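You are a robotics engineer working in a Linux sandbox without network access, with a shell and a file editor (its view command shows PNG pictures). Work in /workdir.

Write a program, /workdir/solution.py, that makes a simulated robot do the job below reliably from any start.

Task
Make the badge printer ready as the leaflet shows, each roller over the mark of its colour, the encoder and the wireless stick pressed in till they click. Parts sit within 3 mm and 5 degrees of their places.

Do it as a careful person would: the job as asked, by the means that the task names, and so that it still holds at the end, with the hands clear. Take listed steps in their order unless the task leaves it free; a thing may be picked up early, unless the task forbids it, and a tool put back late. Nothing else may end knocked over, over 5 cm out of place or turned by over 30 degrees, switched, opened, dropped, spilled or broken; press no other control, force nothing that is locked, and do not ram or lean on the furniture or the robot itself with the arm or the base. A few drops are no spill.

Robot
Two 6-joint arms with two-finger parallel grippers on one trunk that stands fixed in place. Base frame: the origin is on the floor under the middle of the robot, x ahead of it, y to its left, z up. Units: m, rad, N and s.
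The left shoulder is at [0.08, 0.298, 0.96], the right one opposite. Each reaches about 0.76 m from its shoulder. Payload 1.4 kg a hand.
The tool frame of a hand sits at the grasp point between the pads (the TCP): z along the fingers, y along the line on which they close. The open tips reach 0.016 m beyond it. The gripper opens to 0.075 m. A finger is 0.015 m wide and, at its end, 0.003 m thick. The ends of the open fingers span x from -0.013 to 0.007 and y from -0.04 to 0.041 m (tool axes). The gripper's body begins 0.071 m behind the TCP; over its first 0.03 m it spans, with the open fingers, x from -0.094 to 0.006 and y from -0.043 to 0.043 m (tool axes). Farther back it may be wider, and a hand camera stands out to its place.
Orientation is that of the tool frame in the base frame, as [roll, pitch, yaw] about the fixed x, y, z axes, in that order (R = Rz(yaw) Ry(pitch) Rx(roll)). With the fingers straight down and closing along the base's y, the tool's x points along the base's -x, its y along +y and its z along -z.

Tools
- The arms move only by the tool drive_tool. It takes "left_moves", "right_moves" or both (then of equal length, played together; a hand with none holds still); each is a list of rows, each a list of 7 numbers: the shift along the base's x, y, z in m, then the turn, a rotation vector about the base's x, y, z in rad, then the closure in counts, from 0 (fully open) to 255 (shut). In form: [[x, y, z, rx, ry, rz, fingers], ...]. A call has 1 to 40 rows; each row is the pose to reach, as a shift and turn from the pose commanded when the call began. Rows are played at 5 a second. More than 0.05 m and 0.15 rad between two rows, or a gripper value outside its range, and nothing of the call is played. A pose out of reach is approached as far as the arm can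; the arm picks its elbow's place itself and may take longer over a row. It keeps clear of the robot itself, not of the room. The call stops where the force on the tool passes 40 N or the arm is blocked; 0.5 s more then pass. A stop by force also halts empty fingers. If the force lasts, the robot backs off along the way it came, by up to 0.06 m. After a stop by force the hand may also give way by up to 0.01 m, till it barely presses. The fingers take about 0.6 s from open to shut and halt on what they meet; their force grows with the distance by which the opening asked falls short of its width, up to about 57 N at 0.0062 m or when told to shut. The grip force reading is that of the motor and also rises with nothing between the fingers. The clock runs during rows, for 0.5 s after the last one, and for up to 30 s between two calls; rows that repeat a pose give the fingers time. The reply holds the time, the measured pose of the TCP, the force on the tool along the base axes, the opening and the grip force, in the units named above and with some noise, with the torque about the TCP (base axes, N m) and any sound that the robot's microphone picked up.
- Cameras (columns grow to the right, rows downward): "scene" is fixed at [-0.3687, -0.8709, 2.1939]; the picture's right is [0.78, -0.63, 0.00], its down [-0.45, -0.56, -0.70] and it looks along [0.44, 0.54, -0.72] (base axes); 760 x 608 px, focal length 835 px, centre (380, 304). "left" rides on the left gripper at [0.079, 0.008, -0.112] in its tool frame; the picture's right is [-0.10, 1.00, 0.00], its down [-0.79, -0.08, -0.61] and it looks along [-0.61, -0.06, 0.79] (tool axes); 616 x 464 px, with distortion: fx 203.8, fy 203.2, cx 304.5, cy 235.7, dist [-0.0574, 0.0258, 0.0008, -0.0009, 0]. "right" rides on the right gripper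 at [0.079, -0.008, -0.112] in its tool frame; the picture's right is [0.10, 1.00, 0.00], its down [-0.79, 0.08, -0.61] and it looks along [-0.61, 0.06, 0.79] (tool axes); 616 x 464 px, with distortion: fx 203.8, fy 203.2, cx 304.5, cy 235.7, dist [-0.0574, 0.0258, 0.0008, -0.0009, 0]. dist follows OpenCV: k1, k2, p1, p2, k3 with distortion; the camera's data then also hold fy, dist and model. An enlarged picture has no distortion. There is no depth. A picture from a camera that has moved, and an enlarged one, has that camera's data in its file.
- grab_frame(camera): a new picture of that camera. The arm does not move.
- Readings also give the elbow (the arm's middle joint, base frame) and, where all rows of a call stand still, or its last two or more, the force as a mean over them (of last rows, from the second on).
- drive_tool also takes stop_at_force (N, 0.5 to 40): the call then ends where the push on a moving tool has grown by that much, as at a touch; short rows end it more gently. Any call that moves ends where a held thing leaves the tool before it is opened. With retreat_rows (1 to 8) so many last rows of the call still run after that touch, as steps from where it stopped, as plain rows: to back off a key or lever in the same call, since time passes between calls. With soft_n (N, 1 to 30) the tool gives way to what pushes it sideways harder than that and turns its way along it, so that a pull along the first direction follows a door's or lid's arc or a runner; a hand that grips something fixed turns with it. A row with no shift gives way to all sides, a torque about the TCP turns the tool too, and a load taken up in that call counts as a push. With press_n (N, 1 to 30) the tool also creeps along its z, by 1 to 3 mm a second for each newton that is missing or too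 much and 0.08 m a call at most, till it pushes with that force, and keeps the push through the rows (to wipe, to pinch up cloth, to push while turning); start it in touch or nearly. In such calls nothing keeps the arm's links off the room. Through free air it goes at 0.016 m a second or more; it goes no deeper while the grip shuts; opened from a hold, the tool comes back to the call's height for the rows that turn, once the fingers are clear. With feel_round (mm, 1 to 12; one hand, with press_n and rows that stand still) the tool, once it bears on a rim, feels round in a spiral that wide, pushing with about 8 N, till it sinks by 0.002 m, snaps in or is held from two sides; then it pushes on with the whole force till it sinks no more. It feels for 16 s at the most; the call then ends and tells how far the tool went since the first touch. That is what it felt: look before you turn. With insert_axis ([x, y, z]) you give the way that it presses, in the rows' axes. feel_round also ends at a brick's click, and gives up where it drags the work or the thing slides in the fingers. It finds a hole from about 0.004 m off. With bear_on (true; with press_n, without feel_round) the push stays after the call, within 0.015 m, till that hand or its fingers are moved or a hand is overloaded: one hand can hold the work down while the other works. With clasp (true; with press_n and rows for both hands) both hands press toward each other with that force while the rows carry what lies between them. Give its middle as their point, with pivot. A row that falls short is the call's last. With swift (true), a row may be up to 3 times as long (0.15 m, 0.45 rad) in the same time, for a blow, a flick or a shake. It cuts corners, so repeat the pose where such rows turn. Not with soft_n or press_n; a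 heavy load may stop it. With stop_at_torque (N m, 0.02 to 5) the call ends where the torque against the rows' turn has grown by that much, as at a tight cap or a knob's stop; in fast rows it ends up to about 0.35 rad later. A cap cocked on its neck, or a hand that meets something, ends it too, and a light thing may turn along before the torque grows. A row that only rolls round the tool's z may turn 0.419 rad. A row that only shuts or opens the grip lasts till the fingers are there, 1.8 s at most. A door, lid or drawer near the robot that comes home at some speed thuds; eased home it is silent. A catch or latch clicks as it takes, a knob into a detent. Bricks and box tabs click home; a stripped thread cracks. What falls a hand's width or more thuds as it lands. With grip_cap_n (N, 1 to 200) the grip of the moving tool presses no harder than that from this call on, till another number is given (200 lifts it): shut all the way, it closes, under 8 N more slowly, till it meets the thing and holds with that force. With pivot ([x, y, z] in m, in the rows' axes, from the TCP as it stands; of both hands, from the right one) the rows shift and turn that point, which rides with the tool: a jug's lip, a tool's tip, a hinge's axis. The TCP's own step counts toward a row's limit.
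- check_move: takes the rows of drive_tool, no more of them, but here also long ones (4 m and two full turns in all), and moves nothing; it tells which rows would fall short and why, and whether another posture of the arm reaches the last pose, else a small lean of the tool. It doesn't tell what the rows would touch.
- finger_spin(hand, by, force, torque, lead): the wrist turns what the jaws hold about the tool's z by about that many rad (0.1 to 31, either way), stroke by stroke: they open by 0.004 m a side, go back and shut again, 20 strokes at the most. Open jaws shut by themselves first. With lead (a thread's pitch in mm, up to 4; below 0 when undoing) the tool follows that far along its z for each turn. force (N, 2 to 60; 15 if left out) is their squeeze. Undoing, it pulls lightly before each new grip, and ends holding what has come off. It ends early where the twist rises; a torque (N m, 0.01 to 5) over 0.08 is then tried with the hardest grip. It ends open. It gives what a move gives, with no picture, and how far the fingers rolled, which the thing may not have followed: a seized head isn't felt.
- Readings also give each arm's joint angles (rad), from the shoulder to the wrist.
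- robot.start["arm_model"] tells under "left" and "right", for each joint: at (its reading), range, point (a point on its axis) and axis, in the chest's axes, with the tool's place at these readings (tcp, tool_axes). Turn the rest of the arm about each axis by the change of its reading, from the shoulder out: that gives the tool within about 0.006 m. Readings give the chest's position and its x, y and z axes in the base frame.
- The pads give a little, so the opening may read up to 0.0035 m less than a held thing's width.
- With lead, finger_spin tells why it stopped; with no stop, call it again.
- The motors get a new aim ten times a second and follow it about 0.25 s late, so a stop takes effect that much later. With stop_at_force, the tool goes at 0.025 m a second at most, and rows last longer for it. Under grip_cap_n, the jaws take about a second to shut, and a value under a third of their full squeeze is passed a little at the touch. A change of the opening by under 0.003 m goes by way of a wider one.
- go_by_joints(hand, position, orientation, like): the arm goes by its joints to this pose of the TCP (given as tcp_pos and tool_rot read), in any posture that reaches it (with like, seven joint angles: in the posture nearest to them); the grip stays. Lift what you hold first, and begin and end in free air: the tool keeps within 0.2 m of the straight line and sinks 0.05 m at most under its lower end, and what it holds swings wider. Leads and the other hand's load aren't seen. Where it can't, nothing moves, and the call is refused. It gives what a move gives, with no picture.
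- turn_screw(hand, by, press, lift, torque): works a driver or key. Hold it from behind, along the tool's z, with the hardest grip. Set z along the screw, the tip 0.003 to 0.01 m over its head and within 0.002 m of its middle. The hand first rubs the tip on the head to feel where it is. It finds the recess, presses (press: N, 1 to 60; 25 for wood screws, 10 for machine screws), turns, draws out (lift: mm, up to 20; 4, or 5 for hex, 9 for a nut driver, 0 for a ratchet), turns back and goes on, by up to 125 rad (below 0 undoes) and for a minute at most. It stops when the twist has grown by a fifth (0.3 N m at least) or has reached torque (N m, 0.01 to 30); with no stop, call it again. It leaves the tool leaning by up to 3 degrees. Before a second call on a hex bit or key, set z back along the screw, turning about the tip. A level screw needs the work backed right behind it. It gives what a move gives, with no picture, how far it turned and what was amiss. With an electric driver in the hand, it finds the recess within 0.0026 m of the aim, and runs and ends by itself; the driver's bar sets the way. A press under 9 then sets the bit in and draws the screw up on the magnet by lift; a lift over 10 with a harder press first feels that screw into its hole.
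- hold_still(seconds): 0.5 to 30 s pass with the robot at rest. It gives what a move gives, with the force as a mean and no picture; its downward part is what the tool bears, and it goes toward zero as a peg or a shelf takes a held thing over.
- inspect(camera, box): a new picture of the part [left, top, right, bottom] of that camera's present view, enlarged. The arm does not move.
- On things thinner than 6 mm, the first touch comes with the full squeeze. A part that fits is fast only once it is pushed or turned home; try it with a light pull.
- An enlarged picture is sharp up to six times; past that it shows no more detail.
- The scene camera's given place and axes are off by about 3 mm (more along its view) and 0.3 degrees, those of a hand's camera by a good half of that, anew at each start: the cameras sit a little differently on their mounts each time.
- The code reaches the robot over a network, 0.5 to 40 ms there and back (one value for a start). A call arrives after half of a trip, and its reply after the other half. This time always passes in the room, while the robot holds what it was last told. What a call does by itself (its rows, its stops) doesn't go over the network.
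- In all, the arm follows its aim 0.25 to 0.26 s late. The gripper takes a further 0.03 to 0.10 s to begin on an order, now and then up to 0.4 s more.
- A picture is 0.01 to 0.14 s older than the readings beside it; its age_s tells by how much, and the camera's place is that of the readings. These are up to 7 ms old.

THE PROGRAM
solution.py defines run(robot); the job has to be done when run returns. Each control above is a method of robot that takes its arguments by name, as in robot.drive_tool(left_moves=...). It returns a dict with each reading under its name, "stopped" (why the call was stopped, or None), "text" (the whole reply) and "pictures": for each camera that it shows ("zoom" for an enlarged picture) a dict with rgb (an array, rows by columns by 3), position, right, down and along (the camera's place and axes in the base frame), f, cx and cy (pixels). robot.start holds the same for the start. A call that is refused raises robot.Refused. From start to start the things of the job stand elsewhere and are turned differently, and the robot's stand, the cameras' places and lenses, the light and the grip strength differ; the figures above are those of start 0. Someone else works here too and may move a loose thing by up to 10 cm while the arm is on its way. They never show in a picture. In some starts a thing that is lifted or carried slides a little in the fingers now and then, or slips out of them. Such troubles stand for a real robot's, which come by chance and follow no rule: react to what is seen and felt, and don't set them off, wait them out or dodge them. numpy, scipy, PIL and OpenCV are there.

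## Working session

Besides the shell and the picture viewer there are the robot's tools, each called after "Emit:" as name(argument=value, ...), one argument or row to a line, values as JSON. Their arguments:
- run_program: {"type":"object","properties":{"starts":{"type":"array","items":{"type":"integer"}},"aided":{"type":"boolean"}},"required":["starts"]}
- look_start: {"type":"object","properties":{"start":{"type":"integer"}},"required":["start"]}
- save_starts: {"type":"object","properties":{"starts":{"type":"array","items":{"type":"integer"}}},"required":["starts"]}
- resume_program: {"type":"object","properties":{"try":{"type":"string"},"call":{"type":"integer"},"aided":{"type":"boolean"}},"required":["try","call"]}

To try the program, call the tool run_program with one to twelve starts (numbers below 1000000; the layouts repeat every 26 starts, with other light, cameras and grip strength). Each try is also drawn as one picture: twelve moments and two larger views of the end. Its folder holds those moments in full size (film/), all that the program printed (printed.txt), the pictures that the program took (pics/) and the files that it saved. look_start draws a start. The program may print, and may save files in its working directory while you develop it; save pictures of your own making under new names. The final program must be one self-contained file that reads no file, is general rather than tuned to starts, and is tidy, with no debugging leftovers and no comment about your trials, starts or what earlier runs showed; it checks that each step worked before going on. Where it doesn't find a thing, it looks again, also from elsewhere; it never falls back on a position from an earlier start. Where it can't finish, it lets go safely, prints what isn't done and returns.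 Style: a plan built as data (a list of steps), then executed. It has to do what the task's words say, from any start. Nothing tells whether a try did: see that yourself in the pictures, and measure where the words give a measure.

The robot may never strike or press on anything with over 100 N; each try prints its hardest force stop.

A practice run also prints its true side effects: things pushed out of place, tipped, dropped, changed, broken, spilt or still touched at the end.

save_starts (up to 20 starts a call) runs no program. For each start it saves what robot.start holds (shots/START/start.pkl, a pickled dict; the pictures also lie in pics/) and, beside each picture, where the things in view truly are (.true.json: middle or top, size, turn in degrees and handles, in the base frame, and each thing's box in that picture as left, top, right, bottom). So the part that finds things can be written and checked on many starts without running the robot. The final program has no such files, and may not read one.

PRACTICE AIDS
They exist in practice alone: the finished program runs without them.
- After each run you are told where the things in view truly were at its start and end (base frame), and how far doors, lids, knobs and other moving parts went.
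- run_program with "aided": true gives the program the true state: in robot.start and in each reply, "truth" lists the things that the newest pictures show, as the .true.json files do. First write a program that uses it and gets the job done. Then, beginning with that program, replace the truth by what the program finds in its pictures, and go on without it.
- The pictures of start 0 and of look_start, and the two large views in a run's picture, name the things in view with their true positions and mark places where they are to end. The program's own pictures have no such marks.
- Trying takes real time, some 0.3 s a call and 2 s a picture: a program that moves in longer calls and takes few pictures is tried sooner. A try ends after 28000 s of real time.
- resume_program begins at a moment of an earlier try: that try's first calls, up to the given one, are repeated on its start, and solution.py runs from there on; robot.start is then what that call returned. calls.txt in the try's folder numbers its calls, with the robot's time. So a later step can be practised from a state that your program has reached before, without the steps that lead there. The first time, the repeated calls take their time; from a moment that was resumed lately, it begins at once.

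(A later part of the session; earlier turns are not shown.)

```bash
cd /workdir/dev; cat src/c_vision.py src/d_things.py
```

```text
# ---------------------------------------------------------------- fitting shapes to pictures

def tint(colours):
    """The hue and saturation of colours, whatever their brightness."""
    logs = np.log(colours + np.float32(6))
    return logs - logs.mean(-1, keepdims=True)


PAINT_TINTS = np.nan_to_num(tint(PAINT_RGB * 110))


def likeness(tints, paints, lenience=1.0):
    """How well tints suit paints, from 0 to 1; gloss and shade may weaken a tint."""
    wanted = PAINT_TINTS[paints]
    size = norm(wanted, axis=-1)
    share = np.clip(np.sum(tints * wanted, -1) / (size ** 2 + 1e-6), 0.5, 1.25)
    return 1 / (1 + (norm(tints - share[..., None] * wanted, axis=-1) / (0.26 + 0.1 * size) / lenience) ** 4)


def table_tint(rgb):
    """The commonest tint in the brighter half of a picture."""
    colours = cv2.blur(rgb, (5, 5))[::6, ::6].reshape(-1, 3).astype(np.float32)
    tints = tint(colours[colours.sum(1) >= np.median(colours.sum(1))])
    best = np.median(tints, 0)
    for width in (0.1, 0.05, 0.03):
        best = np.average(tints, 0, np.exp(-0.5 * np.sum((tints - best) ** 2, 1) / width ** 2) + 1e-9)
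    return best


class View:
    """A picture without distortion, the pose of its camera, and the tint that grey has in it."""

    def __init__(self, picture, pose=None, grey=None):
        self.rgb = picture["rgb"]
        self.grey = table_tint(self.rgb) if grey is None else grey
        self.f = picture["f"]
        self.centre = np.array([picture["cx"], picture["cy"]]) - 0.5
        self.size = np.array(self.rgb.shape[1::-1])
        self.pose = camera_pose(picture) if pose is None else pose
        self.soft = cv2.GaussianBlur(self.rgb.astype(np.float32), (0, 0), 0.6)

    def project(self, points):
        """Pixels and depths of points."""
        local = (points - self.pose[:3, 3]) @ self.pose[:3, :3]
        depth = local[..., 2]
        return self.f * local[..., :2] / np.maximum(depth, 1e-4)[..., None] + self.centre, depth

    def rays(self, pixels):
        return unit(np.c_[(pixels - self.centre) / self.f, np.ones(len(pixels))]) @ self.pose[:3, :3].T

    def holds(self, pixels, margin=0):
        return np.all((pixels > margin) & (pixels < self.size - 1 - margin), -1)

    def sample(self, pixels):
        grid = pixels.reshape(len(pixels), -1, 2).astype(np.float32)
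        colours = cv2.remap(self.soft, grid, None, cv2.INTER_LINEAR, borderMode=cv2.BORDER_REPLICATE)
        return colours.reshape(pixels.shape[:-1] + (3,))


def camera_pose(picture):
    u, _, v = np.linalg.svd(np.array([picture["right"], picture["down"], picture["along"]]).T)
    return frame(picture["position"], u @ v)


class Strokes:
    """The short pieces of a shape's edges that a view should show."""

    def __init__(self, view, shape, pose, others=(), length=14.0, most=700):
        self.view = view
        eye = view.pose[:3, 3]
        e = shape.edges
        a, b = carry(pose, e[:, :3]), carry(pose, e[:, 3:6])
        n1, n2 = e[:, 6:9] @ pose[:3, :3].T, e[:, 9:12] @ pose[:3, :3].T
        facing1, facing2 = np.sum(n1 * (eye - a), 1) > 0, np.sum(n2 * (eye - a), 1) > 0
        contour = facing1 != facing2
        (pa, da), (pb, db) = view.project(a), view.project(b)
        keep = contour | (facing1 & facing2 & (e[:, 12] == 0) & (e[:, 13] < 0.7 * MM))
        keep &= (np.minimum(da, db) > 0.02) & (view.holds(pa) | view.holds(pb))
        keep &= norm(pb - pa, axis=1) > 1.5
        keep = np.flatnonzero(keep)
        pixels = norm(pb - pa, axis=1)[keep]
        length = max(length, pixels.sum() / (2 * most))
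        counts = np.maximum(np.round(pixels / length), 1).astype(int)
        index = np.repeat(keep, counts)
        parts = np.repeat(counts, counts)
        share = (np.arange(len(index)) - np.repeat(np.cumsum(counts) - counts, counts) + 0.5) / parts
        points = a[index] + share[:, None] * (b - a)[index]
        tangent = unit((pb - pa)[index])
        normal = np.c_[-tangent[:, 1], tangent[:, 0]]
        at = view.project(points)[0]
        rays = view.rays(np.r_[at, at + 0.4 * normal, at - 0.4 * normal])
        distance, face, paint = (x.reshape((3, len(at)) + x.shape[1:])
                                 for x in cast([(shape, pose), *others], eye, rays))
        own = norm(points - eye, axis=1)
        slack = 0.3 * MM + 4 * own / view.f
        seam = (paint[1] == paint[2]) & (np.sum(face[1] * face[2], 1) > 0.93)
        seam &= np.abs(np.minimum(distance[1], 9) - np.minimum(distance[2], 9)) < slack
        shown = (distance[0] > own - 0.3 * MM) & ~seam & view.holds(at, 3)

        sides = n1[index] + n2[index]
        outward = unit(np.cross((b - a)[index], points - eye))
        outward *= np.sign(np.sum(outward * sides, 1))[:, None]
        rounding = np.where(contour[index, None], outward - sides, unit(sides) - sides)
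        points = points + rounding * (e[index, 13] * (e[index, 12] == 0))[:, None]
        shade = 0.55 + 0.45 * np.clip(face[..., 2], 0, 1)
        colour = PAINT_RGB[paint] * shade[..., None]
        step = np.nan_to_num((colour[1] - colour[2]) / (colour[1] + colour[2]).mean(1, keepdims=True))

        self.points, self.tangent, self.normal = points[shown], tangent[shown], normal[shown]
        self.step = step[shown]
        self.paints, self.known = paint[1:, shown], np.isfinite(distance[1:, shown])
        self.length = (norm(pb - pa, axis=1)[index] / parts)[shown]
        self.weight = np.clip(self.length / length, 0.2, 1.0)
        self.at, depth = view.project(self.points)
        # How each stroke moves in the picture for a nudge of the shape in its own axes.
        rows = np.zeros((len(depth), 2, 3))
        rows[:, 0, 0] = rows[:, 1, 1] = view.f
        rows[:, :, 2] = view.centre - self.at
        rows = rows / depth[:, None, None] @ view.pose[:3, :3].T @ pose[:3, :3]
        local = carry(inv(pose), self.points)
        self.flow = np.concatenate([rows, np.cross(local[:, None], rows)], 2)
        self.slopes = np.einsum("nk,nkj->nj", self.normal, self.flow)

    def edges(self, reach, keep=5):
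        """Offsets and strengths (0 to 1) of the best edges across each stroke."""
        if not len(self.at):
            return np.zeros((2, 0, keep))
        across = np.arange(-reach - 2, reach + 3)
        along = np.linspace(-0.42, 0.42, 7) * self.length[:, None]
        grid = (self.at[:, None, None] + across[None, :, None, None] * self.normal[:, None, None]
                + along[:, None, :, None] * self.tangent[:, None, None])
        profile = self.view.sample(grid).mean(2)
        change = profile[:, 2:] - profile[:, :-2]
        size = norm(change, axis=2) + 1e-6
        left, middle, right = size[:, :-2], size[:, 1:-1], size[:, 2:]
        peak = (middle > left) & (middle >= right)
        place = across[2:-2] + 0.5 * (left - right) / np.minimum(left - 2 * middle + right, -1e-6)
        contrast = middle / (profile[:, 2:-2].mean(2) + 25)
        agreement = np.einsum("nkc,nc->nk", change[:, 1:-1], unit(self.step)) / middle
        trust = np.clip(norm(self.step, axis=1) / 0.5, 0, 0.92)[:, None]
        strength = peak * contrast ** 2 / (contrast ** 2 + 0.07 ** 2)
        strength *= 1 - trust + trust * np.clip((agreement - 0.1) / 0.65, 0, 1)
        tints = np.pad(tint(profile) - self.view.grey, ((0, 0), (1, 1), (0, 0)), "edge")
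        for side, paints, known in zip((tints[:, 6:], tints[:, :-6]), self.paints, self.known):
            strength[known] *= 0.15 + 0.85 * likeness(side[known], paints[known, None])
        best = np.argsort(-strength, 1)[:, :keep]
        return np.take_along_axis(np.where(peak, place, 0), best, 1), np.take_along_axis(strength, best, 1)


class Fit:
    """A fitted pose, what the pictures tell about it, and the share of edges that were seen."""

    def __init__(self, pose, information=None, quality=0.0, count=0.0):
        self.pose, self.quality, self.count = pose, quality, count
        self.information = np.zeros((6, 6)) if information is None else information
        self.merit = quality * count / (count + 3)


def settle(steps, slopes, weight, places, strengths, mean, precision, widths):
    """Improves several guesses of a nudge at once, pulling strokes onto the nearest edges."""
    for width in widths:
        miss = places - (steps @ slopes.T)[:, :, None]
        likely = strengths * np.exp(-0.5 * (miss / width) ** 2)
        total = likely.sum(2) + 0.12
        pull = weight / total / max(width, 0.8) ** 2
        share = likely.sum(2) * pull
        information = np.einsum("hn,ni,nj->hij", share, slopes, slopes, optimize=True)
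        push = ((likely * places).sum(2) * pull) @ slopes + 4 * precision @ mean
        steps = np.linalg.solve(information + 4 * precision, push[..., None])[..., 0]
    away = steps - mean
    score = np.log(total / 0.12) @ weight - 2 * np.einsum("hi,ij,hj->h", away, precision, away)
    return steps, score, information, np.minimum(likely.sum(2), 1)


def align(views, shape, prior, covariance, others=(), start=None, rounds=3, guesses=1500):
    """Fits a shape to the edges in some views, from a prior pose with its covariance."""
    random = np.random.default_rng(0)
    covariance = covariance + spread(0.01, 0.002)
    precision = inv(covariance)
    root = np.linalg.cholesky(covariance)
    fit = Fit(prior if start is None else start)
    for left in range(rounds - 1, -1, -1):
        strokes = [Strokes(view, shape, fit.pose, others) for view in views]
        slopes = np.concatenate([s.slopes for s in strokes])
        weight = np.concatenate([s.weight for s in strokes])
        if len(slopes) < 6:
            return Fit(fit.pose)
        scale = (0.12, 0.4, 1.0)[min(left, 2)]
        scatter = scale * np.percentile(norm(slopes @ root, axis=1), 75)
        reach = int(np.clip(3 * scatter + 3, 4, 45))
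        places, strengths = np.concatenate([s.edges(reach, 4 + reach // 8) for s in strokes], 1)
        steps = np.zeros((1, 6))
        width = np.clip(scatter / 3, 1.2, 5.0)
        if left and scatter > 1.0:
            bins = np.arange(-reach, reach + 1)
            table = (strengths[:, None] * np.exp(-0.5 * ((places[:, None] - bins[:, None]) / width) ** 2)).max(2)
            tried = random.normal(size=(guesses, 6)) @ root.T * scale
            cells = np.clip(np.round(tried @ slopes.T).astype(int) + reach, 0, 2 * reach)
            order = np.argsort(-table[np.arange(len(slopes)), cells] @ weight)
            steps = np.r_[steps, tried[order[:15]]]
        widths = np.r_[np.geomspace(width, 0.8, 6), 0.8]
        steps, score, information, seen = settle(
            steps, slopes, weight, places, strengths, offset(fit.pose, prior), precision, widths)
        best = score.argmax()
        fit = Fit(fit.pose @ nudge(steps[best]), information[best] / 4,
                  seen[best] @ weight / weight.sum(), seen[best] @ weight)
    return fit


def align_widely(views, shape, prior, covariance, others):
    """Like align, for a doubt so wide that it takes several starts."""
    starts = np.random.default_rng(0).multivariate_normal(np.zeros(6), covariance, 14)
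    return max((align(views, shape, prior, covariance, others, start=prior @ nudge(start), rounds=4) for start in starts),
               key=lambda fit: fit.merit)


# ---------------------------------------------------------------- the things of the job
# All measures in mm. The printer's x points away from its front, its y to the catcher's end.
# A part has the printer's axes when it is in place; its origin is the middle of its bottom.

DECK = 62
HOPPER_Y, CATCHER_Y, ROLLER_Y, SOCKET_X = -131, 130, 26, -48
LEVEL, UPSIDE_DOWN = np.eye(4), spin(0, np.pi)
ON_END, ON_SIDE = ([spin(axis, angle) for angle in (np.pi / 2, -np.pi / 2)] for axis in (0, 1))


def tray(half_x, half_y, height, wall, floor, paint):
    return ([box(half_x, half_y, (0, floor), paint)]
            + [box(x, half_y, (0, height), paint) for x in both((half_x - wall, half_x))]
            + [box(half_x, y, (0, height), paint) for y in both((half_y - wall, half_y))])


def bearings(half_y, notch_y, foot, floor, top, paint):
    """Two walls, each with two bevelled notches for the rollers' axles."""
    a, b, bevel = notch_y - 3.5, notch_y + 3.5, top - 4.1
    middle = [(-a, foot), (a, foot), (a, bevel), (a - 2.9, top), (2.9 - a, top), (-a, bevel)]
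    end = np.array([(b, foot), (half_y, foot), (half_y, top), (b + 2.9, top), (b, bevel)])
    return [solid for x in both((30.5, 37.1)) for solid in
            [Solid(outline, 0, x, paint) for outline in (middle, end, end * (-1, 1))]
            + [box(x, y, (foot, floor), paint) for y in both((a, b))]]


def printer_solids():
    solids = [box(66, 188, (5.6, 56.7), "beige", fillet=6), box(62, 184, (56.7, DECK), "deck", fillet=1.5)]
    solids += [box(26, y, (DECK, DECK + 0.2), paint) for y, paint in zip(both((20, 32)), ("red", "blue"))]
    solids += rim(0, 0, 43.7, 73.6, 2.7, (DECK, DECK + 6.1), (1.5, 3), "black")
    solids += rim(0, 0, 15.3, 9.3, 2.1, (DECK, DECK + 7), (1.2, 2), "grey")
    solids += rim(0, HOPPER_Y, 30.5, 47, 3.2, (DECK, DECK + 9), (2, 4), "grey")
    solids += rim(0, CATCHER_Y, 30.5, 48.5, 3.1, (DECK, DECK + 7), (2, 4), "teal")
    solids += rim(SOCKET_X, CATCHER_Y, 2.6, 6.4, 3, (DECK, DECK + 9), (1, 1), "steel")
    solids += bearings(46, ROLLER_Y, DECK, DECK + 10, DECK + 23, "grey")
    lips = (DECK, DECK + 38)
    for side, y in zip((1, -1), both((56, 68.7))):
        solids += [box(29.4, y, (DECK, DECK + 27), "grey"), Solid(lip(65.4, 3.3, lips, (2.2, 5), side), 0, span(32.7), "grey")]
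        solids += [Solid(lip(29.4, 3.3, lips, (2.2, 5), s), 1, y, "grey") for s in (1, -1)]
    solids += [box((-66.2, -66), (-60, 140), (16.8, 46.3), "black"), box((-66.35, -66), (-24, 29), (22.5, 41), "olive")]
    return solids + [box((-66.2, -66), (-93.9 - 9 * k, -90.1 - 9 * k), (19.7, 43.7), "black") for k in range(8)]


def roller_solids(radius, paint):
    return [rod(0, (0, 0), radius, 28, paint), rod(0, (0, 0), 3, 38, "steel", 8)]


def cassette_solids():
    ribbon = [((-9.5, 9.5), "cyan")] + [(y, "yellow") for y in both((9.5, 28.5))] + [(y, "pink") for y in both((28.5, 36))]
    return (tray(29, 65, 28, 2.5, 1.5, "black") + [box(25.2, y, (1.5, 2), paint) for y, paint in ribbon]
            + [rod(0, (y, 15), 12, 26.5, "purple") for y in (48, -48)])


def hopper_solids():
    return ([box(30, 46.4, (0, 3), "slate")] + [box(30, y, (0, 52), "slate") for y in both((44.4, 46.4))]
            + [box(x, y, (0, 52), "slate") for x in both((28, 30)) for y in both((15.3, 46.4))])


def holds(axis, width, xs, ys, zs, cost=0.0, slews=(), banks=()):
    """Places where the pads may meet a part, closing along one of its axes; the first cost least.

    At need the pads may be off its faces by some degrees, about the upright (slew) or the level (bank)."""
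    skews = list(product(*([0] + [side * angle for angle in angles for side in (1, -1)] for angles in (slews, banks))))[1:]
    return [(np.array([x, y, z]) * MM, axis, width * MM, cost + 0.15 * ((xs.index(x) + 1) // 2 + (ys.index(y) + 1) // 2 + zs.index(z)), skews)
            for x in xs for y in ys for z in zs]


def face(half_x, half_y, z, *paints, y=0):
    """A level rectangle by which a thing can be spotted, and the thing's stance."""
    return np.array([0, y, z]) * MM, np.array([half_x, half_y]) * MM, paints, np.eye(4)


def flank(shape, paints, stance):
    """The face that the pieces of some paints turn upward in some stance."""
    corners = carry(stance, np.concatenate([s.corners for s in shape.solids if PAINT_NAMES[s.paint] in paints]))
    low, high = corners.min(0), corners.max(0)
    return np.r_[(low + high)[:2] / 2, high[2]], (high - low)[:2] / 2, paints, stance


class Thing:
    """Something in the room, the parts that it holds and, once it has been seen, its pose and that sighting's merit."""

    def __init__(self, name, solids, faces, load=(), bulk=None):
        self.name, self.shape, self.faces = name, Shape(solids), faces
        self.block = Shape([box(*zip(self.shape.low / MM, self.shape.high / MM), "table")])
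        self.outline, self.bulk = self.block.edges[:, :3], bulk or self.block
        about = self.bulk.edges[:, :3] - self.bulk.middle
        self.core = self.bulk.middle + np.r_[about * (1, 1, 0.4), about * 0.4]
        self.load = {part: frame(np.array(place) * MM) for part, place in load}
        self.pose, self.merit, self.fell_at = None, 0.0, None

    def loaded(self):
        """The shape and the faces of the thing together with what it holds."""
        places = {part: place if part.pose is None else inv(self.pose) @ part.pose for part, place in self.load.items()}
        solids = [solid.moved(place) for part, place in places.items() for solid in part.shape.solids]
        faces = [(carry(place, centre), *rest) for part, place in places.items() for centre, *rest in part.faces]
        return Shape(self.shape.solids + solids) if solids else self.shape, self.faces + faces

    def correct(self, step):
        if self.pose is not None:
            self.pose = self.pose @ nudge(step)


class Part(Thing):
    """A thing to be fitted to another, and its weight (N).

    It meets its guides at some height over its seat, which catch it from some distance,
    it may be let go at some heights and leaning outward by some degrees, it may take some force to click,
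    it may be stood on end or tumble, and a ring may tell its top from its sides."""

    def __init__(self, name, solids, top, weight, base, place, guide, catch, grips,
                 drops=(0, 3), leans=(0,), click=0, stances=(LEVEL,), tumbles=False, ringed=False):
        super().__init__(name, solids, [top])
        self.weight, self.base, self.place = weight, base, frame(np.array(place) * MM)
        self.guide, self.catch, self.drops = guide * MM, catch * MM, np.array(drops) * MM
        self.leans, self.stances = spin(1, -np.radians(leans)), list(stances)
        self.holds, self.click, self.tumbles = grips, click, tumbles
        self.misses = self.shoves = self.skids = self.refusals = 0
        self.handled, self.bad_holds = False, []
        self.ring_signs = np.zeros(4) if ringed else None

    def seat(self):
        return self.base.pose @ self.place

    def bottom(self, pose):
        return carry(pose, self.shape.corners)[:, 2].min()

    def stance(self):
        """The part's pose in level axes that have their origin under its middle."""
        rotation = max((LEVEL, *ON_END, *ON_SIDE, UPSIDE_DOWN), key=lambda side: side[2, :3] @ self.pose[2, :3])
        stance = rotation @ frame(-self.shape.middle)
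        return shifted(stance, -UP * self.bottom(stance))

    def fall(self):
        """From now on the part may lie on other things or, unless it is flat or round, on its side."""
        if self.fell_at is None and self.tumbles:
            sides = [ON_END[0], ON_SIDE[0]]
            self.faces = self.faces + [flank(self.shape, self.faces[0][2], stance) for stance in sides]
            sides += [] if self.ring_signs is None else [ON_END[1], UPSIDE_DOWN]
            self.stances += [side for side in sides if not any(side is stance for stance in self.stances)]
        self.fell_at = self.pose[:3, 3]


def make_parts(printer):
    knob, wall = dict(slews=(10, 20, 30, 40), banks=(10,)), dict(cost=0.5, slews=(10, 20, 30), banks=(10, 20, 30))
    hopper = Part("hopper", hopper_solids(), face(30, 46.4, 52, "slate"), 0.8, printer, (0, HOPPER_Y, DECK), 9, 2.2,
                  holds(0, 60, (0,), (31, -31), (38,), cost=0.3)
                  + holds(1, 2, (0, 15, -15), (45.4, -45.4), (40,), cost=0.5)
                  + holds(1, 31.1, (27, -27), (30.85, -30.85), (40,), cost=1.5, slews=(10, 20)), tumbles=True)
    return [
        Part("feed roller", roller_solids(11, "red"), face(28, 11, 0, "red"),
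             0.3, printer, (0, ROLLER_Y, DECK + 13), 13, 2.4,
             holds(1, 22, (0, 8, -8), (0,), (2, 3.5)) + holds(0, 56, (0,), (0, 4, -4), (10, 11.5), cost=1.5)),
        Part("cleaning roller", roller_solids(8, "blue"), face(28, 8, 0, "blue"),
             0.2, printer, (0, -ROLLER_Y, DECK + 13), 13, 2.4,
             holds(1, 16, (0, 8, -8), (0,), (1.5, 3)) + holds(0, 56, (0,), (0, 4, -4), (9.5, 11), cost=1.5)),
        Part("encoder", [box(15, 9, (0, 20), "yellow")], face(15, 9, 20, "yellow"), 0.1, printer, (0, 0, DECK), 7, 1.3,
             holds(1, 18, (0,), (0,), (17, 19), **knob) + holds(0, 30, (0,), (0,), (17, 19), **knob)
             + holds(1, 18, (0,), (0,), (10, 4), cost=1.5) + holds(0, 30, (0,), (0,), (10, 4), cost=1.5)
             + holds(2, 20, (2, -2), (0,), (10,), cost=1.5),
             click=10, tumbles=True, ringed=True),
        Part("ribbon cassette", cassette_solids(), face(29, 65, 28, "purple", "yellow", "cyan"),
             0.8, printer, (0, 0, DECK + 27), 11, 2.2,
             holds(0, 58, (0,), (0, 20, -20, 38, -38), (17,))
             + holds(1, 29, (0, 12, -12), (50.5, -50.5), (17,), cost=1.0)),
        Part("hood", [box(43, 73, (0, 62), "teal"), box(7, 28, (59, 80), "black", fillet=3)], face(43, 73, 62, "teal"),
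             1.6, printer, (0, 0, DECK), 38, 2.2,
             holds(1, 56, (0,), (0,), (72,)) + holds(0, 14, (0,), (0, 12, -12, 20, -20), (72,), **knob)),
        hopper,
        Part("card stack", [box(27, 43, (0, 20), "white")], face(27, 43, 20, "white"), 1.2, hopper, (0, 0, 3), 49, 1.1,
             holds(0, 54, (0,), (0, 8, -8, 18, -18, 30, -30), (15.5, 18), slews=(9, 18), banks=(10,))
             + holds(2, 20, (12, -12), (0, 20, -20), (10,), cost=1.0) + holds(2, 20, (20, -20), (0, 5, -5), (10,), cost=1.0),
             drops=(24, 30, 36, 42), leans=(0, 5), stances=[LEVEL, *ON_END, *ON_SIDE], tumbles=True),
        Part("card weight", [box(26, 41, (0, 8), "gold"), box(5, 14, (6, 20), "gold", fillet=1.5)], face(26, 41, 8, "gold"),
             2.9, hopper, (0, 0, 23), 29, 1.8,
             holds(1, 28, (0,), (0,), (17.5,), **knob) + holds(0, 10, (0,), (0,), (17.5,), **knob), drops=(0, 6, 12)),
        Part("hopper lid", [box(27.5, 43.9, (0, 6), "teal"), box(30, 46.4, (6, 8.5), "teal"),
                            box(5, 18, (6.5, 23), "black", fillet=2)], face(30, 46.4, 8.5, "teal"),
             0.5, hopper, (0, 0, 46), 6, 1.1, holds(1, 36, (0,), (0,), (18,), **knob) + holds(0, 10, (0,), (0,), (18,), **knob)),
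        Part("catcher", tray(30, 48, 28, 2.6, 2.5, "beige"), face(30, 48, 28, "beige"),
             0.4, printer, (0, CATCHER_Y, DECK), 7, 2.2,
             holds(0, 60, (0,), (0, 18, -18, 34, -34), (19,))
             + holds(1, 2.6, (0, 15, -15), (46.7, -46.7), (19, 25), **wall)
             + holds(0, 2.6, (28.7, -28.7), (0, 18, -18, 32, -32), (19, 25), **wall)),
        Part("wireless stick", [box(4.5, 9, (9, 38), "orange", fillet=2), box(2.25, 6, (0, 9), "steel")],
             face(4.5, 9, 38, "orange"), 0.1, printer, (SOCKET_X, CATCHER_Y, DECK), 9, 1.3,
             holds(1, 18, (0,), (0,), (28, 33)) + holds(0, 9, (0,), (0,), (28, 33))
             + holds(1, 18, (5, -5), (0,), (28, 33), cost=1.5) + holds(2, 38, (2, -2), (0,), (19,), cost=2.0),
             click=17, stances=ON_END, tumbles=True),
    ]


def make_holders(parts):
    return [
        Thing("roller rest", [box(42, 46, (0, 4), "wood")] + bearings(44, 24, 4, 14, 24, "wood"), [face(42, 46, 4, "wood")],
              [(parts["feed roller"], (0, -24, 17)), (parts["cleaning roller"], (0, 24, 17))]),
        Thing("stick stand", [box(16.5, 14.3, (0, 10), "wood")] + rim(0, 0, 2.6, 6.4, 5.1, (10, 18.5), (2, 2), "wood"),
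              [face(16.5, 14.3, 10, "wood")], [(parts["wireless stick"], (0, 0, 10))]),
    ]


def make_printer():
    return Thing("printer", printer_solids(), [face(26, 6, DECK, "red", y=ROLLER_Y), face(26, 6, DECK, "blue", y=-ROLLER_Y)],
                 bulk=Shape([box(66, 188, (0, DECK), "beige")]))


def make_leaflet():
    return Thing("leaflet", [Solid([(-96, 0), (-92, 0), (60, 263), (56, 265)], 1, span(210), "white")], [])
```

```bash
cd /workdir/dev; cat src/e_motion.py
```

```text
# ---------------------------------------------------------------- what is known, and how well

JITTER = spread(0.15, 0.08)


class Belief:
    """The doubts about the arms' errors and about the things' poses, as one covariance."""

    def __init__(self):
        self.covariance, self.slots = np.zeros((0, 0)), {}

    def renew(self, member, covariance):
        """Gives a member a doubt of its own, unrelated to the others."""
        if member not in self.slots:
            size = len(self.covariance)
            self.slots[member] = np.arange(size, size + len(covariance))
            self.covariance = np.pad(self.covariance, (0, len(covariance)))
        self.fade(member, 0.0, covariance)

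    def fade(self, member, keep, covariance):
        """Keeps a share of a member's last unknowns, and adds new doubt to them."""
        slots = self.slots[member][-len(covariance):]
        self.covariance[slots] *= np.reshape(keep, (-1, 1))
        self.covariance[:, slots] *= keep
        self.covariance[np.ix_(slots, slots)] += covariance

    def tie(self, thing, carrier):
        """Adds to a thing's doubt that of the thing which carries it."""
        mixing = np.eye(len(self.covariance))
        mixing[np.ix_(self.slots[thing], self.slots[carrier])] = adjoint(inv(thing.pose) @ carrier.pose)
        self.covariance = mixing @ self.covariance @ mixing.T

    def effects(self, arm, pose, thing=None):
        """How the unknowns move a pose, or the thing at it, in its own axes, as an arm's camera sees it."""
        rows = np.zeros((6, len(self.covariance)))
        rows[:, self.slots[arm]] = -adjoint(inv(pose)) @ arm.effects()
        if thing:
            rows[:, self.slots[thing]] = np.eye(6)
        return rows

    def doubt(self, arm, pose, thing=None):
        rows = self.effects(arm, pose, thing)
        return rows @ self.covariance @ rows.T + JITTER

    def learn(self, arm, thing, fit):
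        """Takes in a fit that began from the present pose and doubt of a thing."""
        doubt = self.doubt(arm, thing.pose, thing)
        gain = self.covariance @ self.effects(arm, thing.pose, thing).T @ inv(doubt)
        self.covariance -= gain @ (doubt - inv(inv(doubt) + fit.information)) @ gain.T
        self.covariance = (self.covariance + self.covariance.T) / 2
        seen, noise = inv(arm.tool) @ fit.pose, JITTER @ inv(doubt) @ offset(thing.pose, fit.pose)
        for rest in (0, noise):
            step = gain @ (offset(thing.pose, arm.tool @ seen) - rest)
            for member, slots in self.slots.items():
                member.correct(step[slots])


# ---------------------------------------------------------------- moving an arm

# Each joint sticks until its aim leads by some angle, and its link has some play against its motor.
STICKING = np.array([0.48, 1.55, 0.95, 0.75, 0.85, 0.9]) * DEG
PLAY = np.array([0.13, 0.06, 0.06, 0.07, 0.12, 0.08]) * DEG
SCATTER = np.array([0.1, 0.2, 0.22, 0.16, 0.14, 0.16]) * DEG
LEAST_STEP = 0.1 * DEG
STIFFNESS = np.array([80.0, 80, 80, 11, 11, 11])
FOLDED = np.array([50, 0, 100, 68, 0, 0]) * DEG
LEAST_BEND, LEANS = 16 * DEG, np.arange(0, 30, 0.25) * DEG
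LEFT_OVER = spread(0.9, 0.22)
GRIP_FORCE = 30
LIFT = 0.035


def directions(steps):
    """The way that each joint goes in each step; a run too short to be made counts as standing still."""
    runs = np.cumsum(np.diff(steps >= 0, axis=0, prepend=True), axis=0)
    totals = np.array([np.bincount(run, step)[run] for run, step in zip(runs.T, steps.T)]).T
    return np.sign(totals) * (np.abs(totals) > LEAST_STEP)


class Trouble(Exception):
    """Something did not come off, but may be tried again."""


class Lost(Trouble):
    """A part is neither in the hand nor where it should be."""


class Stuck(Exception):
    """There is no way to go on."""


class Arm:
    """An arm with its camera. Joint angles are those of the links, short of their constant errors."""

    def __init__(self, robot, name, belief):
        self.robot, self.name, self.side, self.belief = robot, name, SIDES[name], belief
        self.shoulder = frame(SHOULDER * (1, self.side, 1))
        self.aim = self.reading(robot.start)
        self.motors = postures(self.side, self.aim)
        self.lens, self.grey = robot.start["pictures"][name], None
        self.mount = inv(self.aim) @ camera_pose(self.lens)
        self.sticking, self.sag = STICKING.copy(), np.zeros(6)
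        self.gap = self.opening = self.grip = FULL_GAP
        self.held = self.hold = self.first_hold = self.hold_doubt = self.lack = None
        self.heard, self.angles, self.adrift = "", robot.start[name + "_joint angles"], False
        # Six errors each: the shoulder's pose, the joints' zeros, what is left at the tool, the links' play.
        self.errors = np.zeros(24)
        belief.renew(self, np.diag(np.r_[np.diag(spread(4, 0.5)), np.full(6, 2 * DEG) ** 2, np.diag(LEFT_OVER), PLAY ** 2]))
        self.correct(0)

    def call(self, control, **arguments):
        try:
            return getattr(self.robot, control)(**arguments)
        except self.robot.Refused as refusal:
            raise Trouble(f"{control} was refused: {refusal}") from refusal

    def reading(self, reply):
        return frame(reply[self.name + "_tcp_pos"], from_angles(reply[self.name + "_tool_rot"]))

    def correct(self, step):
        self.errors += step
        self.root = self.shoulder @ nudge(self.errors[:6]) @ inv(self.shoulder)
        self.joints = self.motors + self.errors[18:]
        self.tool = self.frames(self.joints)[-1]
        if self.held:
            self.held.pose = self.tool @ self.hold

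    def frames(self, joints):
        frames = [self.root @ pose for pose in links(self.side, joints + self.errors[6:12])]
        return frames[:6] + [frames[6] @ nudge(self.errors[12:18])]

    def joints_for(self, tools):
        return postures(self.side, inv(self.root) @ tools @ inv(nudge(self.errors[12:18]))) - self.errors[6:12]

    def effects(self):
        frames = self.frames(self.joints)
        return np.c_[adjoint(self.shoulder), twists(frames), adjoint(frames[-1]), twists(frames)]

    def take_in(self, reply, brisk=False):
        """Follows the readings. The further the arm has gone, the less is known about its small errors."""
        motors = postures(self.side, self.reading(reply))
        keep = np.repeat([np.exp(-norm(motors - self.motors) / (60 * DEG)), 0.0 if brisk else 0.65], 6)
        self.errors[12:] *= keep
        self.belief.fade(self, keep, np.diag((1 - keep ** 2) * np.r_[np.diag(LEFT_OVER), PLAY ** 2]))
        self.motors, self.gap = motors, max(reply[self.name + "_finger_gap"], 0.0)
        self.heard, self.angles = self.heard + reply["text"], reply[self.name + "_joint angles"]
        self.correct(0)

    # -- seeing

    def body(self):
        return [(fingers(round(self.gap / MM)), self.tool), (HAND_BODY, self.tool)]

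    def picture(self, box):
        picture = self.call("inspect", camera=self.name, box=[int(v) for v in box])["pictures"]["zoom"]
        return View(picture, self.tool @ self.mount, self.grey)

    def picture_of(self, points, margin=12):
        """An enlarged picture that holds some points."""
        local = carry(inv(self.tool @ self.mount), points)
        slopes = local[:, :2] / np.maximum(local[:, 2:], 0.03)
        pixels = slopes * self.lens["f"] + (self.lens["cx"], self.lens["cy"])
        size = np.array(self.lens["rgb"].shape[1::-1])
        low, high = np.clip([pixels.min(0) - margin, pixels.max(0) + margin], 0.1 * size, 0.9 * size)
        half = max(np.max((high - low) / size), 0.18) * size / 2
        middle = np.clip((low + high) / 2, half, size - half)
        return self.picture([*(middle - half), *(middle + half)])

    def find_fingers(self):
        """Finds out how the camera sits on the hand."""
        shape = fingers(round(self.gap / MM))
        view = self.picture_of(carry(self.tool, shape.corners[shape.corners[:, 2] > -0.02]), 25)
        fit = align([view], shape, self.tool, 2 * spread(1.7, 0.05), [(HAND_BODY, self.tool)])
        if fit.quality > 0.25:
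            self.mount = inv(fit.pose) @ self.tool @ self.mount

    # -- keeping clear

    def room(self, joints, gap, obstacles, load=None, least=0.0):
        """For some postures, the share of their wanted room that the hand, its load, the wrist and the forearm have."""
        frames, hand = self.frames(joints), hand_balls(round(gap / MM))
        if load is not None:
            hand = np.r_[hand, np.c_[load, np.zeros((len(load), 2))]]
        pieces = {6: hand, 3: WRIST_BALLS, 2: FOREARM_BALLS}
        points = np.concatenate([carry_each(frames[link], balls[:, :3]) for link, balls in pieces.items()], -2)
        balls = np.concatenate(list(pieces.values()))
        return room(points, balls[:, 3], np.maximum(balls[:, 4], least), obstacles)

    def reach(self, tool):
        """The posture for a pose of the tool, which leans outward if that is needed to keep the elbow bent."""
        place, joints = tool[:3, 3], self.joints_for(tool)
        if joints[2] < LEAST_BEND:
            axis = unit(np.cross(self.shoulder[:3, 3] - place, tool[:3, :3] @ TOOL_OFFSET))
            leaning = self.joints_for(np.array([frame(place, turn(lean * axis) @ tool[:3, :3]) for lean in LEANS]))
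            joints = leaning[np.argmax(np.minimum(leaning[:, 2], LEAST_BEND))]
        return np.clip(joints, JOINT_LOW + 2.5 * DEG, JOINT_HIGH - 2.5 * DEG)

    def line(self, start, end):
        """Postures along a straight line of the tool."""
        way = np.r_[end[:3, 3] - start[:3, 3], unturn(end[:3, :3] @ start[:3, :3].T)]
        shares = np.linspace(0, 1, int(norm(way[:3]) / 0.005) + 2)
        return np.array([self.reach(frame(start[:3, 3] + s * way[:3], turn(s * way[3:]) @ start[:3, :3])) for s in shares])

    def travel(self, goal, obstacles):
        """Goes up, across and down to a pose of the tool, no higher than it takes to keep clear."""
        if self.adrift:
            self.find_aim()
        load = carry(self.hold, self.held.outline) if self.held else None
        gap = max(self.gap, self.opening)
        points = np.r_[hand_balls(round(gap / MM))[:, :3], np.zeros((0, 3)) if load is None else load]
        routes = []
        for level, fold in [(z, 0) for z in np.arange(0.77, 0.94, 0.02)] + [(z, f) for z in (0.86, 0.92, 1.0) for f in (0, 0.3, 0.6, 1)]:
            up, down = (self.line(pose, shifted(pose, UP * max(level - carry(pose, points)[:, 2].min(), 0)))
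                        for pose in (self.tool, goal))
            stops = np.array([up[-1], up[-1], down[-1], down[-1]])
            stops[1:3, 1:5] += fold * (FOLDED[1:5] - stops[1:3, 1:5])
            across = np.concatenate([np.linspace(a, b, int(norm(b - a) / 0.04) + 2) for a, b in zip(stops, stops[1:])])
            routes.append((self.room(across, gap, obstacles, load, 0.025).min(), np.r_[up, across, down[::-1]]))
            if routes[-1][0] >= 1:
                break
        share, route = max(routes, key=lambda option: option[0])
        if share < 0.1:
            raise Trouble("there is no free way")
        self.follow(route, 0.028)
        self.adapt()

    def fold(self, obstacles):
        folded = FOLDED * (self.side, 1, 1, 1, 1, 1)
        if norm(self.joints - folded) > 0.1:
            self.travel(self.frames(folded)[-1], obstacles)

    # -- driving

    def go_to(self, pose):
        """Goes through free air to a pose as the readings give it."""
        self.call("go_by_joints", hand=self.name, position=pose[:3, 3].tolist(), orientation=to_angles(pose),
                  like=list(self.angles))
        self.aim, self.adrift = pose, False
        self.take_in(self.call("hold_still", seconds=0.8), brisk=True)

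    def find_aim(self):
        """A stop leaves the motors' aim unknown; this sets it anew, a little higher up."""
        self.follow(self.line(self.tool, shifted(self.tool, UP * LIFT)), 0.008)
        with suppress(Trouble):
            self.go_to(self.aim)

    def drive(self, aims, brisk=False, **options):
        """Plays aims for the motors, in as many rows and calls as that takes."""
        poses = [self.aim]
        for pose in links(self.side, np.array(aims))[-1]:
            start, way = poses[-1], offset(poses[-1], pose)
            count = int(max(norm(way[:3]) / 0.045, norm(way[3:]) / 0.12)) + 1
            poses += [start @ nudge(way * k / count) for k in range(1, count)] + [pose]
        closure = int(round(255 * (1 - self.opening / FULL_GAP)))
        poses = poses[1:]
        while poses:
            rows = np.array([[*(pose[:3, 3] - self.aim[:3, 3]), *unturn(pose[:3, :3] @ self.aim[:3, :3].T)] for pose in poses[:40]])
            rows = rows[np.maximum.accumulate(norm(rows[:, 3:], axis=1)) < 2.0]
            reply = self.call("drive_tool", **{self.name + "_moves": [row + [closure] for row in rows.tolist()]}, **options)
            self.aim, poses = poses[len(rows) - 1], poses[len(rows):]
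            if reply["stopped"]:
                self.aim, self.adrift, poses, brisk = self.reading(reply), True, [], True
            self.take_in(reply, brisk)
        if self.held and (self.gap < 0.5 * self.grip or "left the tool" in reply["text"]):
            raise Lost("it slipped out of the fingers")
        if reply["stopped"]:
            raise Trouble(reply["stopped"])

    def bearing(self, joints, force):
        """The lead of the aim with which the hand's load, or else its pads, can push with some force."""
        frames = self.frames(joints)
        point = carry(frames[-1] @ self.hold, self.held.shape.middle) if self.held else carry(frames[-1], PAD)
        return twists(frames).T @ np.r_[force, np.cross(point, force)] / STIFFNESS

    def follow(self, route, pace, push=None, urge=0.0):
        """Goes along postures at some metres a row, leading each joint by its friction, and relaxes there.

        It may push with some force at the end. Tells by how much each joint fell short."""
        places = links(self.side, route)[-1][:, :3, 3]
        lengths = np.maximum(norm(np.diff(places, axis=0), axis=1), 0.25 * norm(np.diff(route, axis=0), axis=1))
        marks = np.r_[0, np.cumsum(lengths + 1e-9)]
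        count = int(marks[-1] / pace + 2 + 2 * (marks[-1] > 2 * pace))
        speeds = np.minimum(np.minimum(np.arange(1, count + 1) / 2, np.arange(count, 0, -1) ** 1.5 / 6), 1)
        path = np.array([np.interp(np.cumsum(speeds) / speeds.sum() * marks[-1], marks, joint) for joint in route.T]).T
        ways = directions(np.diff(path, axis=0, prepend=[self.joints]))
        motors, aims = self.motors, []
        for joints, way in zip(path, ways):
            motors = np.where(way, joints - self.errors[18:], motors)
            reach = norm((links(self.side, joints)[-1] - self.shoulder)[:2, 3])
            rest = motors + self.sag - (0, 0.6 * DEG * reach, 0, 0, 0, 0)
            if self.held:
                rest = rest + self.bearing(joints, UP * self.held.weight)
            aims.append(rest + way * (self.sticking * (1, 0.3 + 1.72 * reach, 1, 1, 1, 1) + urge))
        aims += aims[-1:] * 2
        if push is not None:
            aims += [aims[-1] + share * self.bearing(path[-1], push) for share in (0.3, 0.6, 0.85, 1, 1, 1, 0.5)]
        self.drive(aims + [rest], pace > 0.015)
        short = np.clip((motors - self.motors) * ways[-1], -0.6 * DEG, 0.6 * DEG)
        self.lack = (short + urge * np.abs(ways[-1]), ways[-1], pace < 0.015)
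        return short

    def adapt(self):
        """Learns friction and sag from the last move, which met nothing."""
        needed, way, slow = self.lack
        self.sag = np.clip(self.sag + 0.2 * needed * way, -0.6 * DEG, 0.6 * DEG)
        self.sticking = np.clip(self.sticking + 0.15 * needed * slow, 0.6 * STICKING, 1.6 * STICKING)

    def glide(self, goal):
        self.follow(self.line(self.tool, goal), 0.008)
        self.adapt()

    def drag(self, goal, force):
        """Glides to a pose while the fingertips push with some force."""
        sag, self.sag = self.sag, self.sag + self.bearing(self.joints, force)
        try:
            self.follow(self.line(self.tool, goal), 0.004)
        finally:
            self.sag = sag

    def motions(self, focus):
        """How each joint moves a frame on the tool, in that frame's axes."""
        return adjoint(inv(self.tool @ focus)) @ twists(self.frames(self.joints))

    def settle(self, goal, focus, measure, tries=4):
        """Brings a frame on the tool near a pose, by some measure of the miss, moving as few joints as will do."""
        urge = np.zeros(6)
        for _ in range(tries):
            miss, effects = measure @ offset(self.tool @ focus, goal), measure @ self.motions(focus)
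            options = []
            for chosen in product((0, 1), repeat=6):
                used = effects * chosen
                step = np.linalg.solve(used.T @ used + np.eye(6) / (4 * DEG) ** 2, used.T @ miss)
                if np.all(np.abs(step[np.flatnonzero(chosen)]) > LEAST_STEP):
                    options.append((np.sum((miss - used @ step) ** 2) + np.sum((used * SCATTER) ** 2), step))
            step = min(options, key=lambda option: option[0])[1]
            if norm(miss) < 1 or not step.any():
                break
            urge += 0.35 * self.follow(np.array([self.joints, self.joints + step]), 0.005, urge=urge)
            self.adapt()

    def set_fingers(self, opening):
        self.opening = opening
        self.drive([postures(self.side, self.aim)] * (3 if opening else 7), grip_cap_n=GRIP_FORCE)
```

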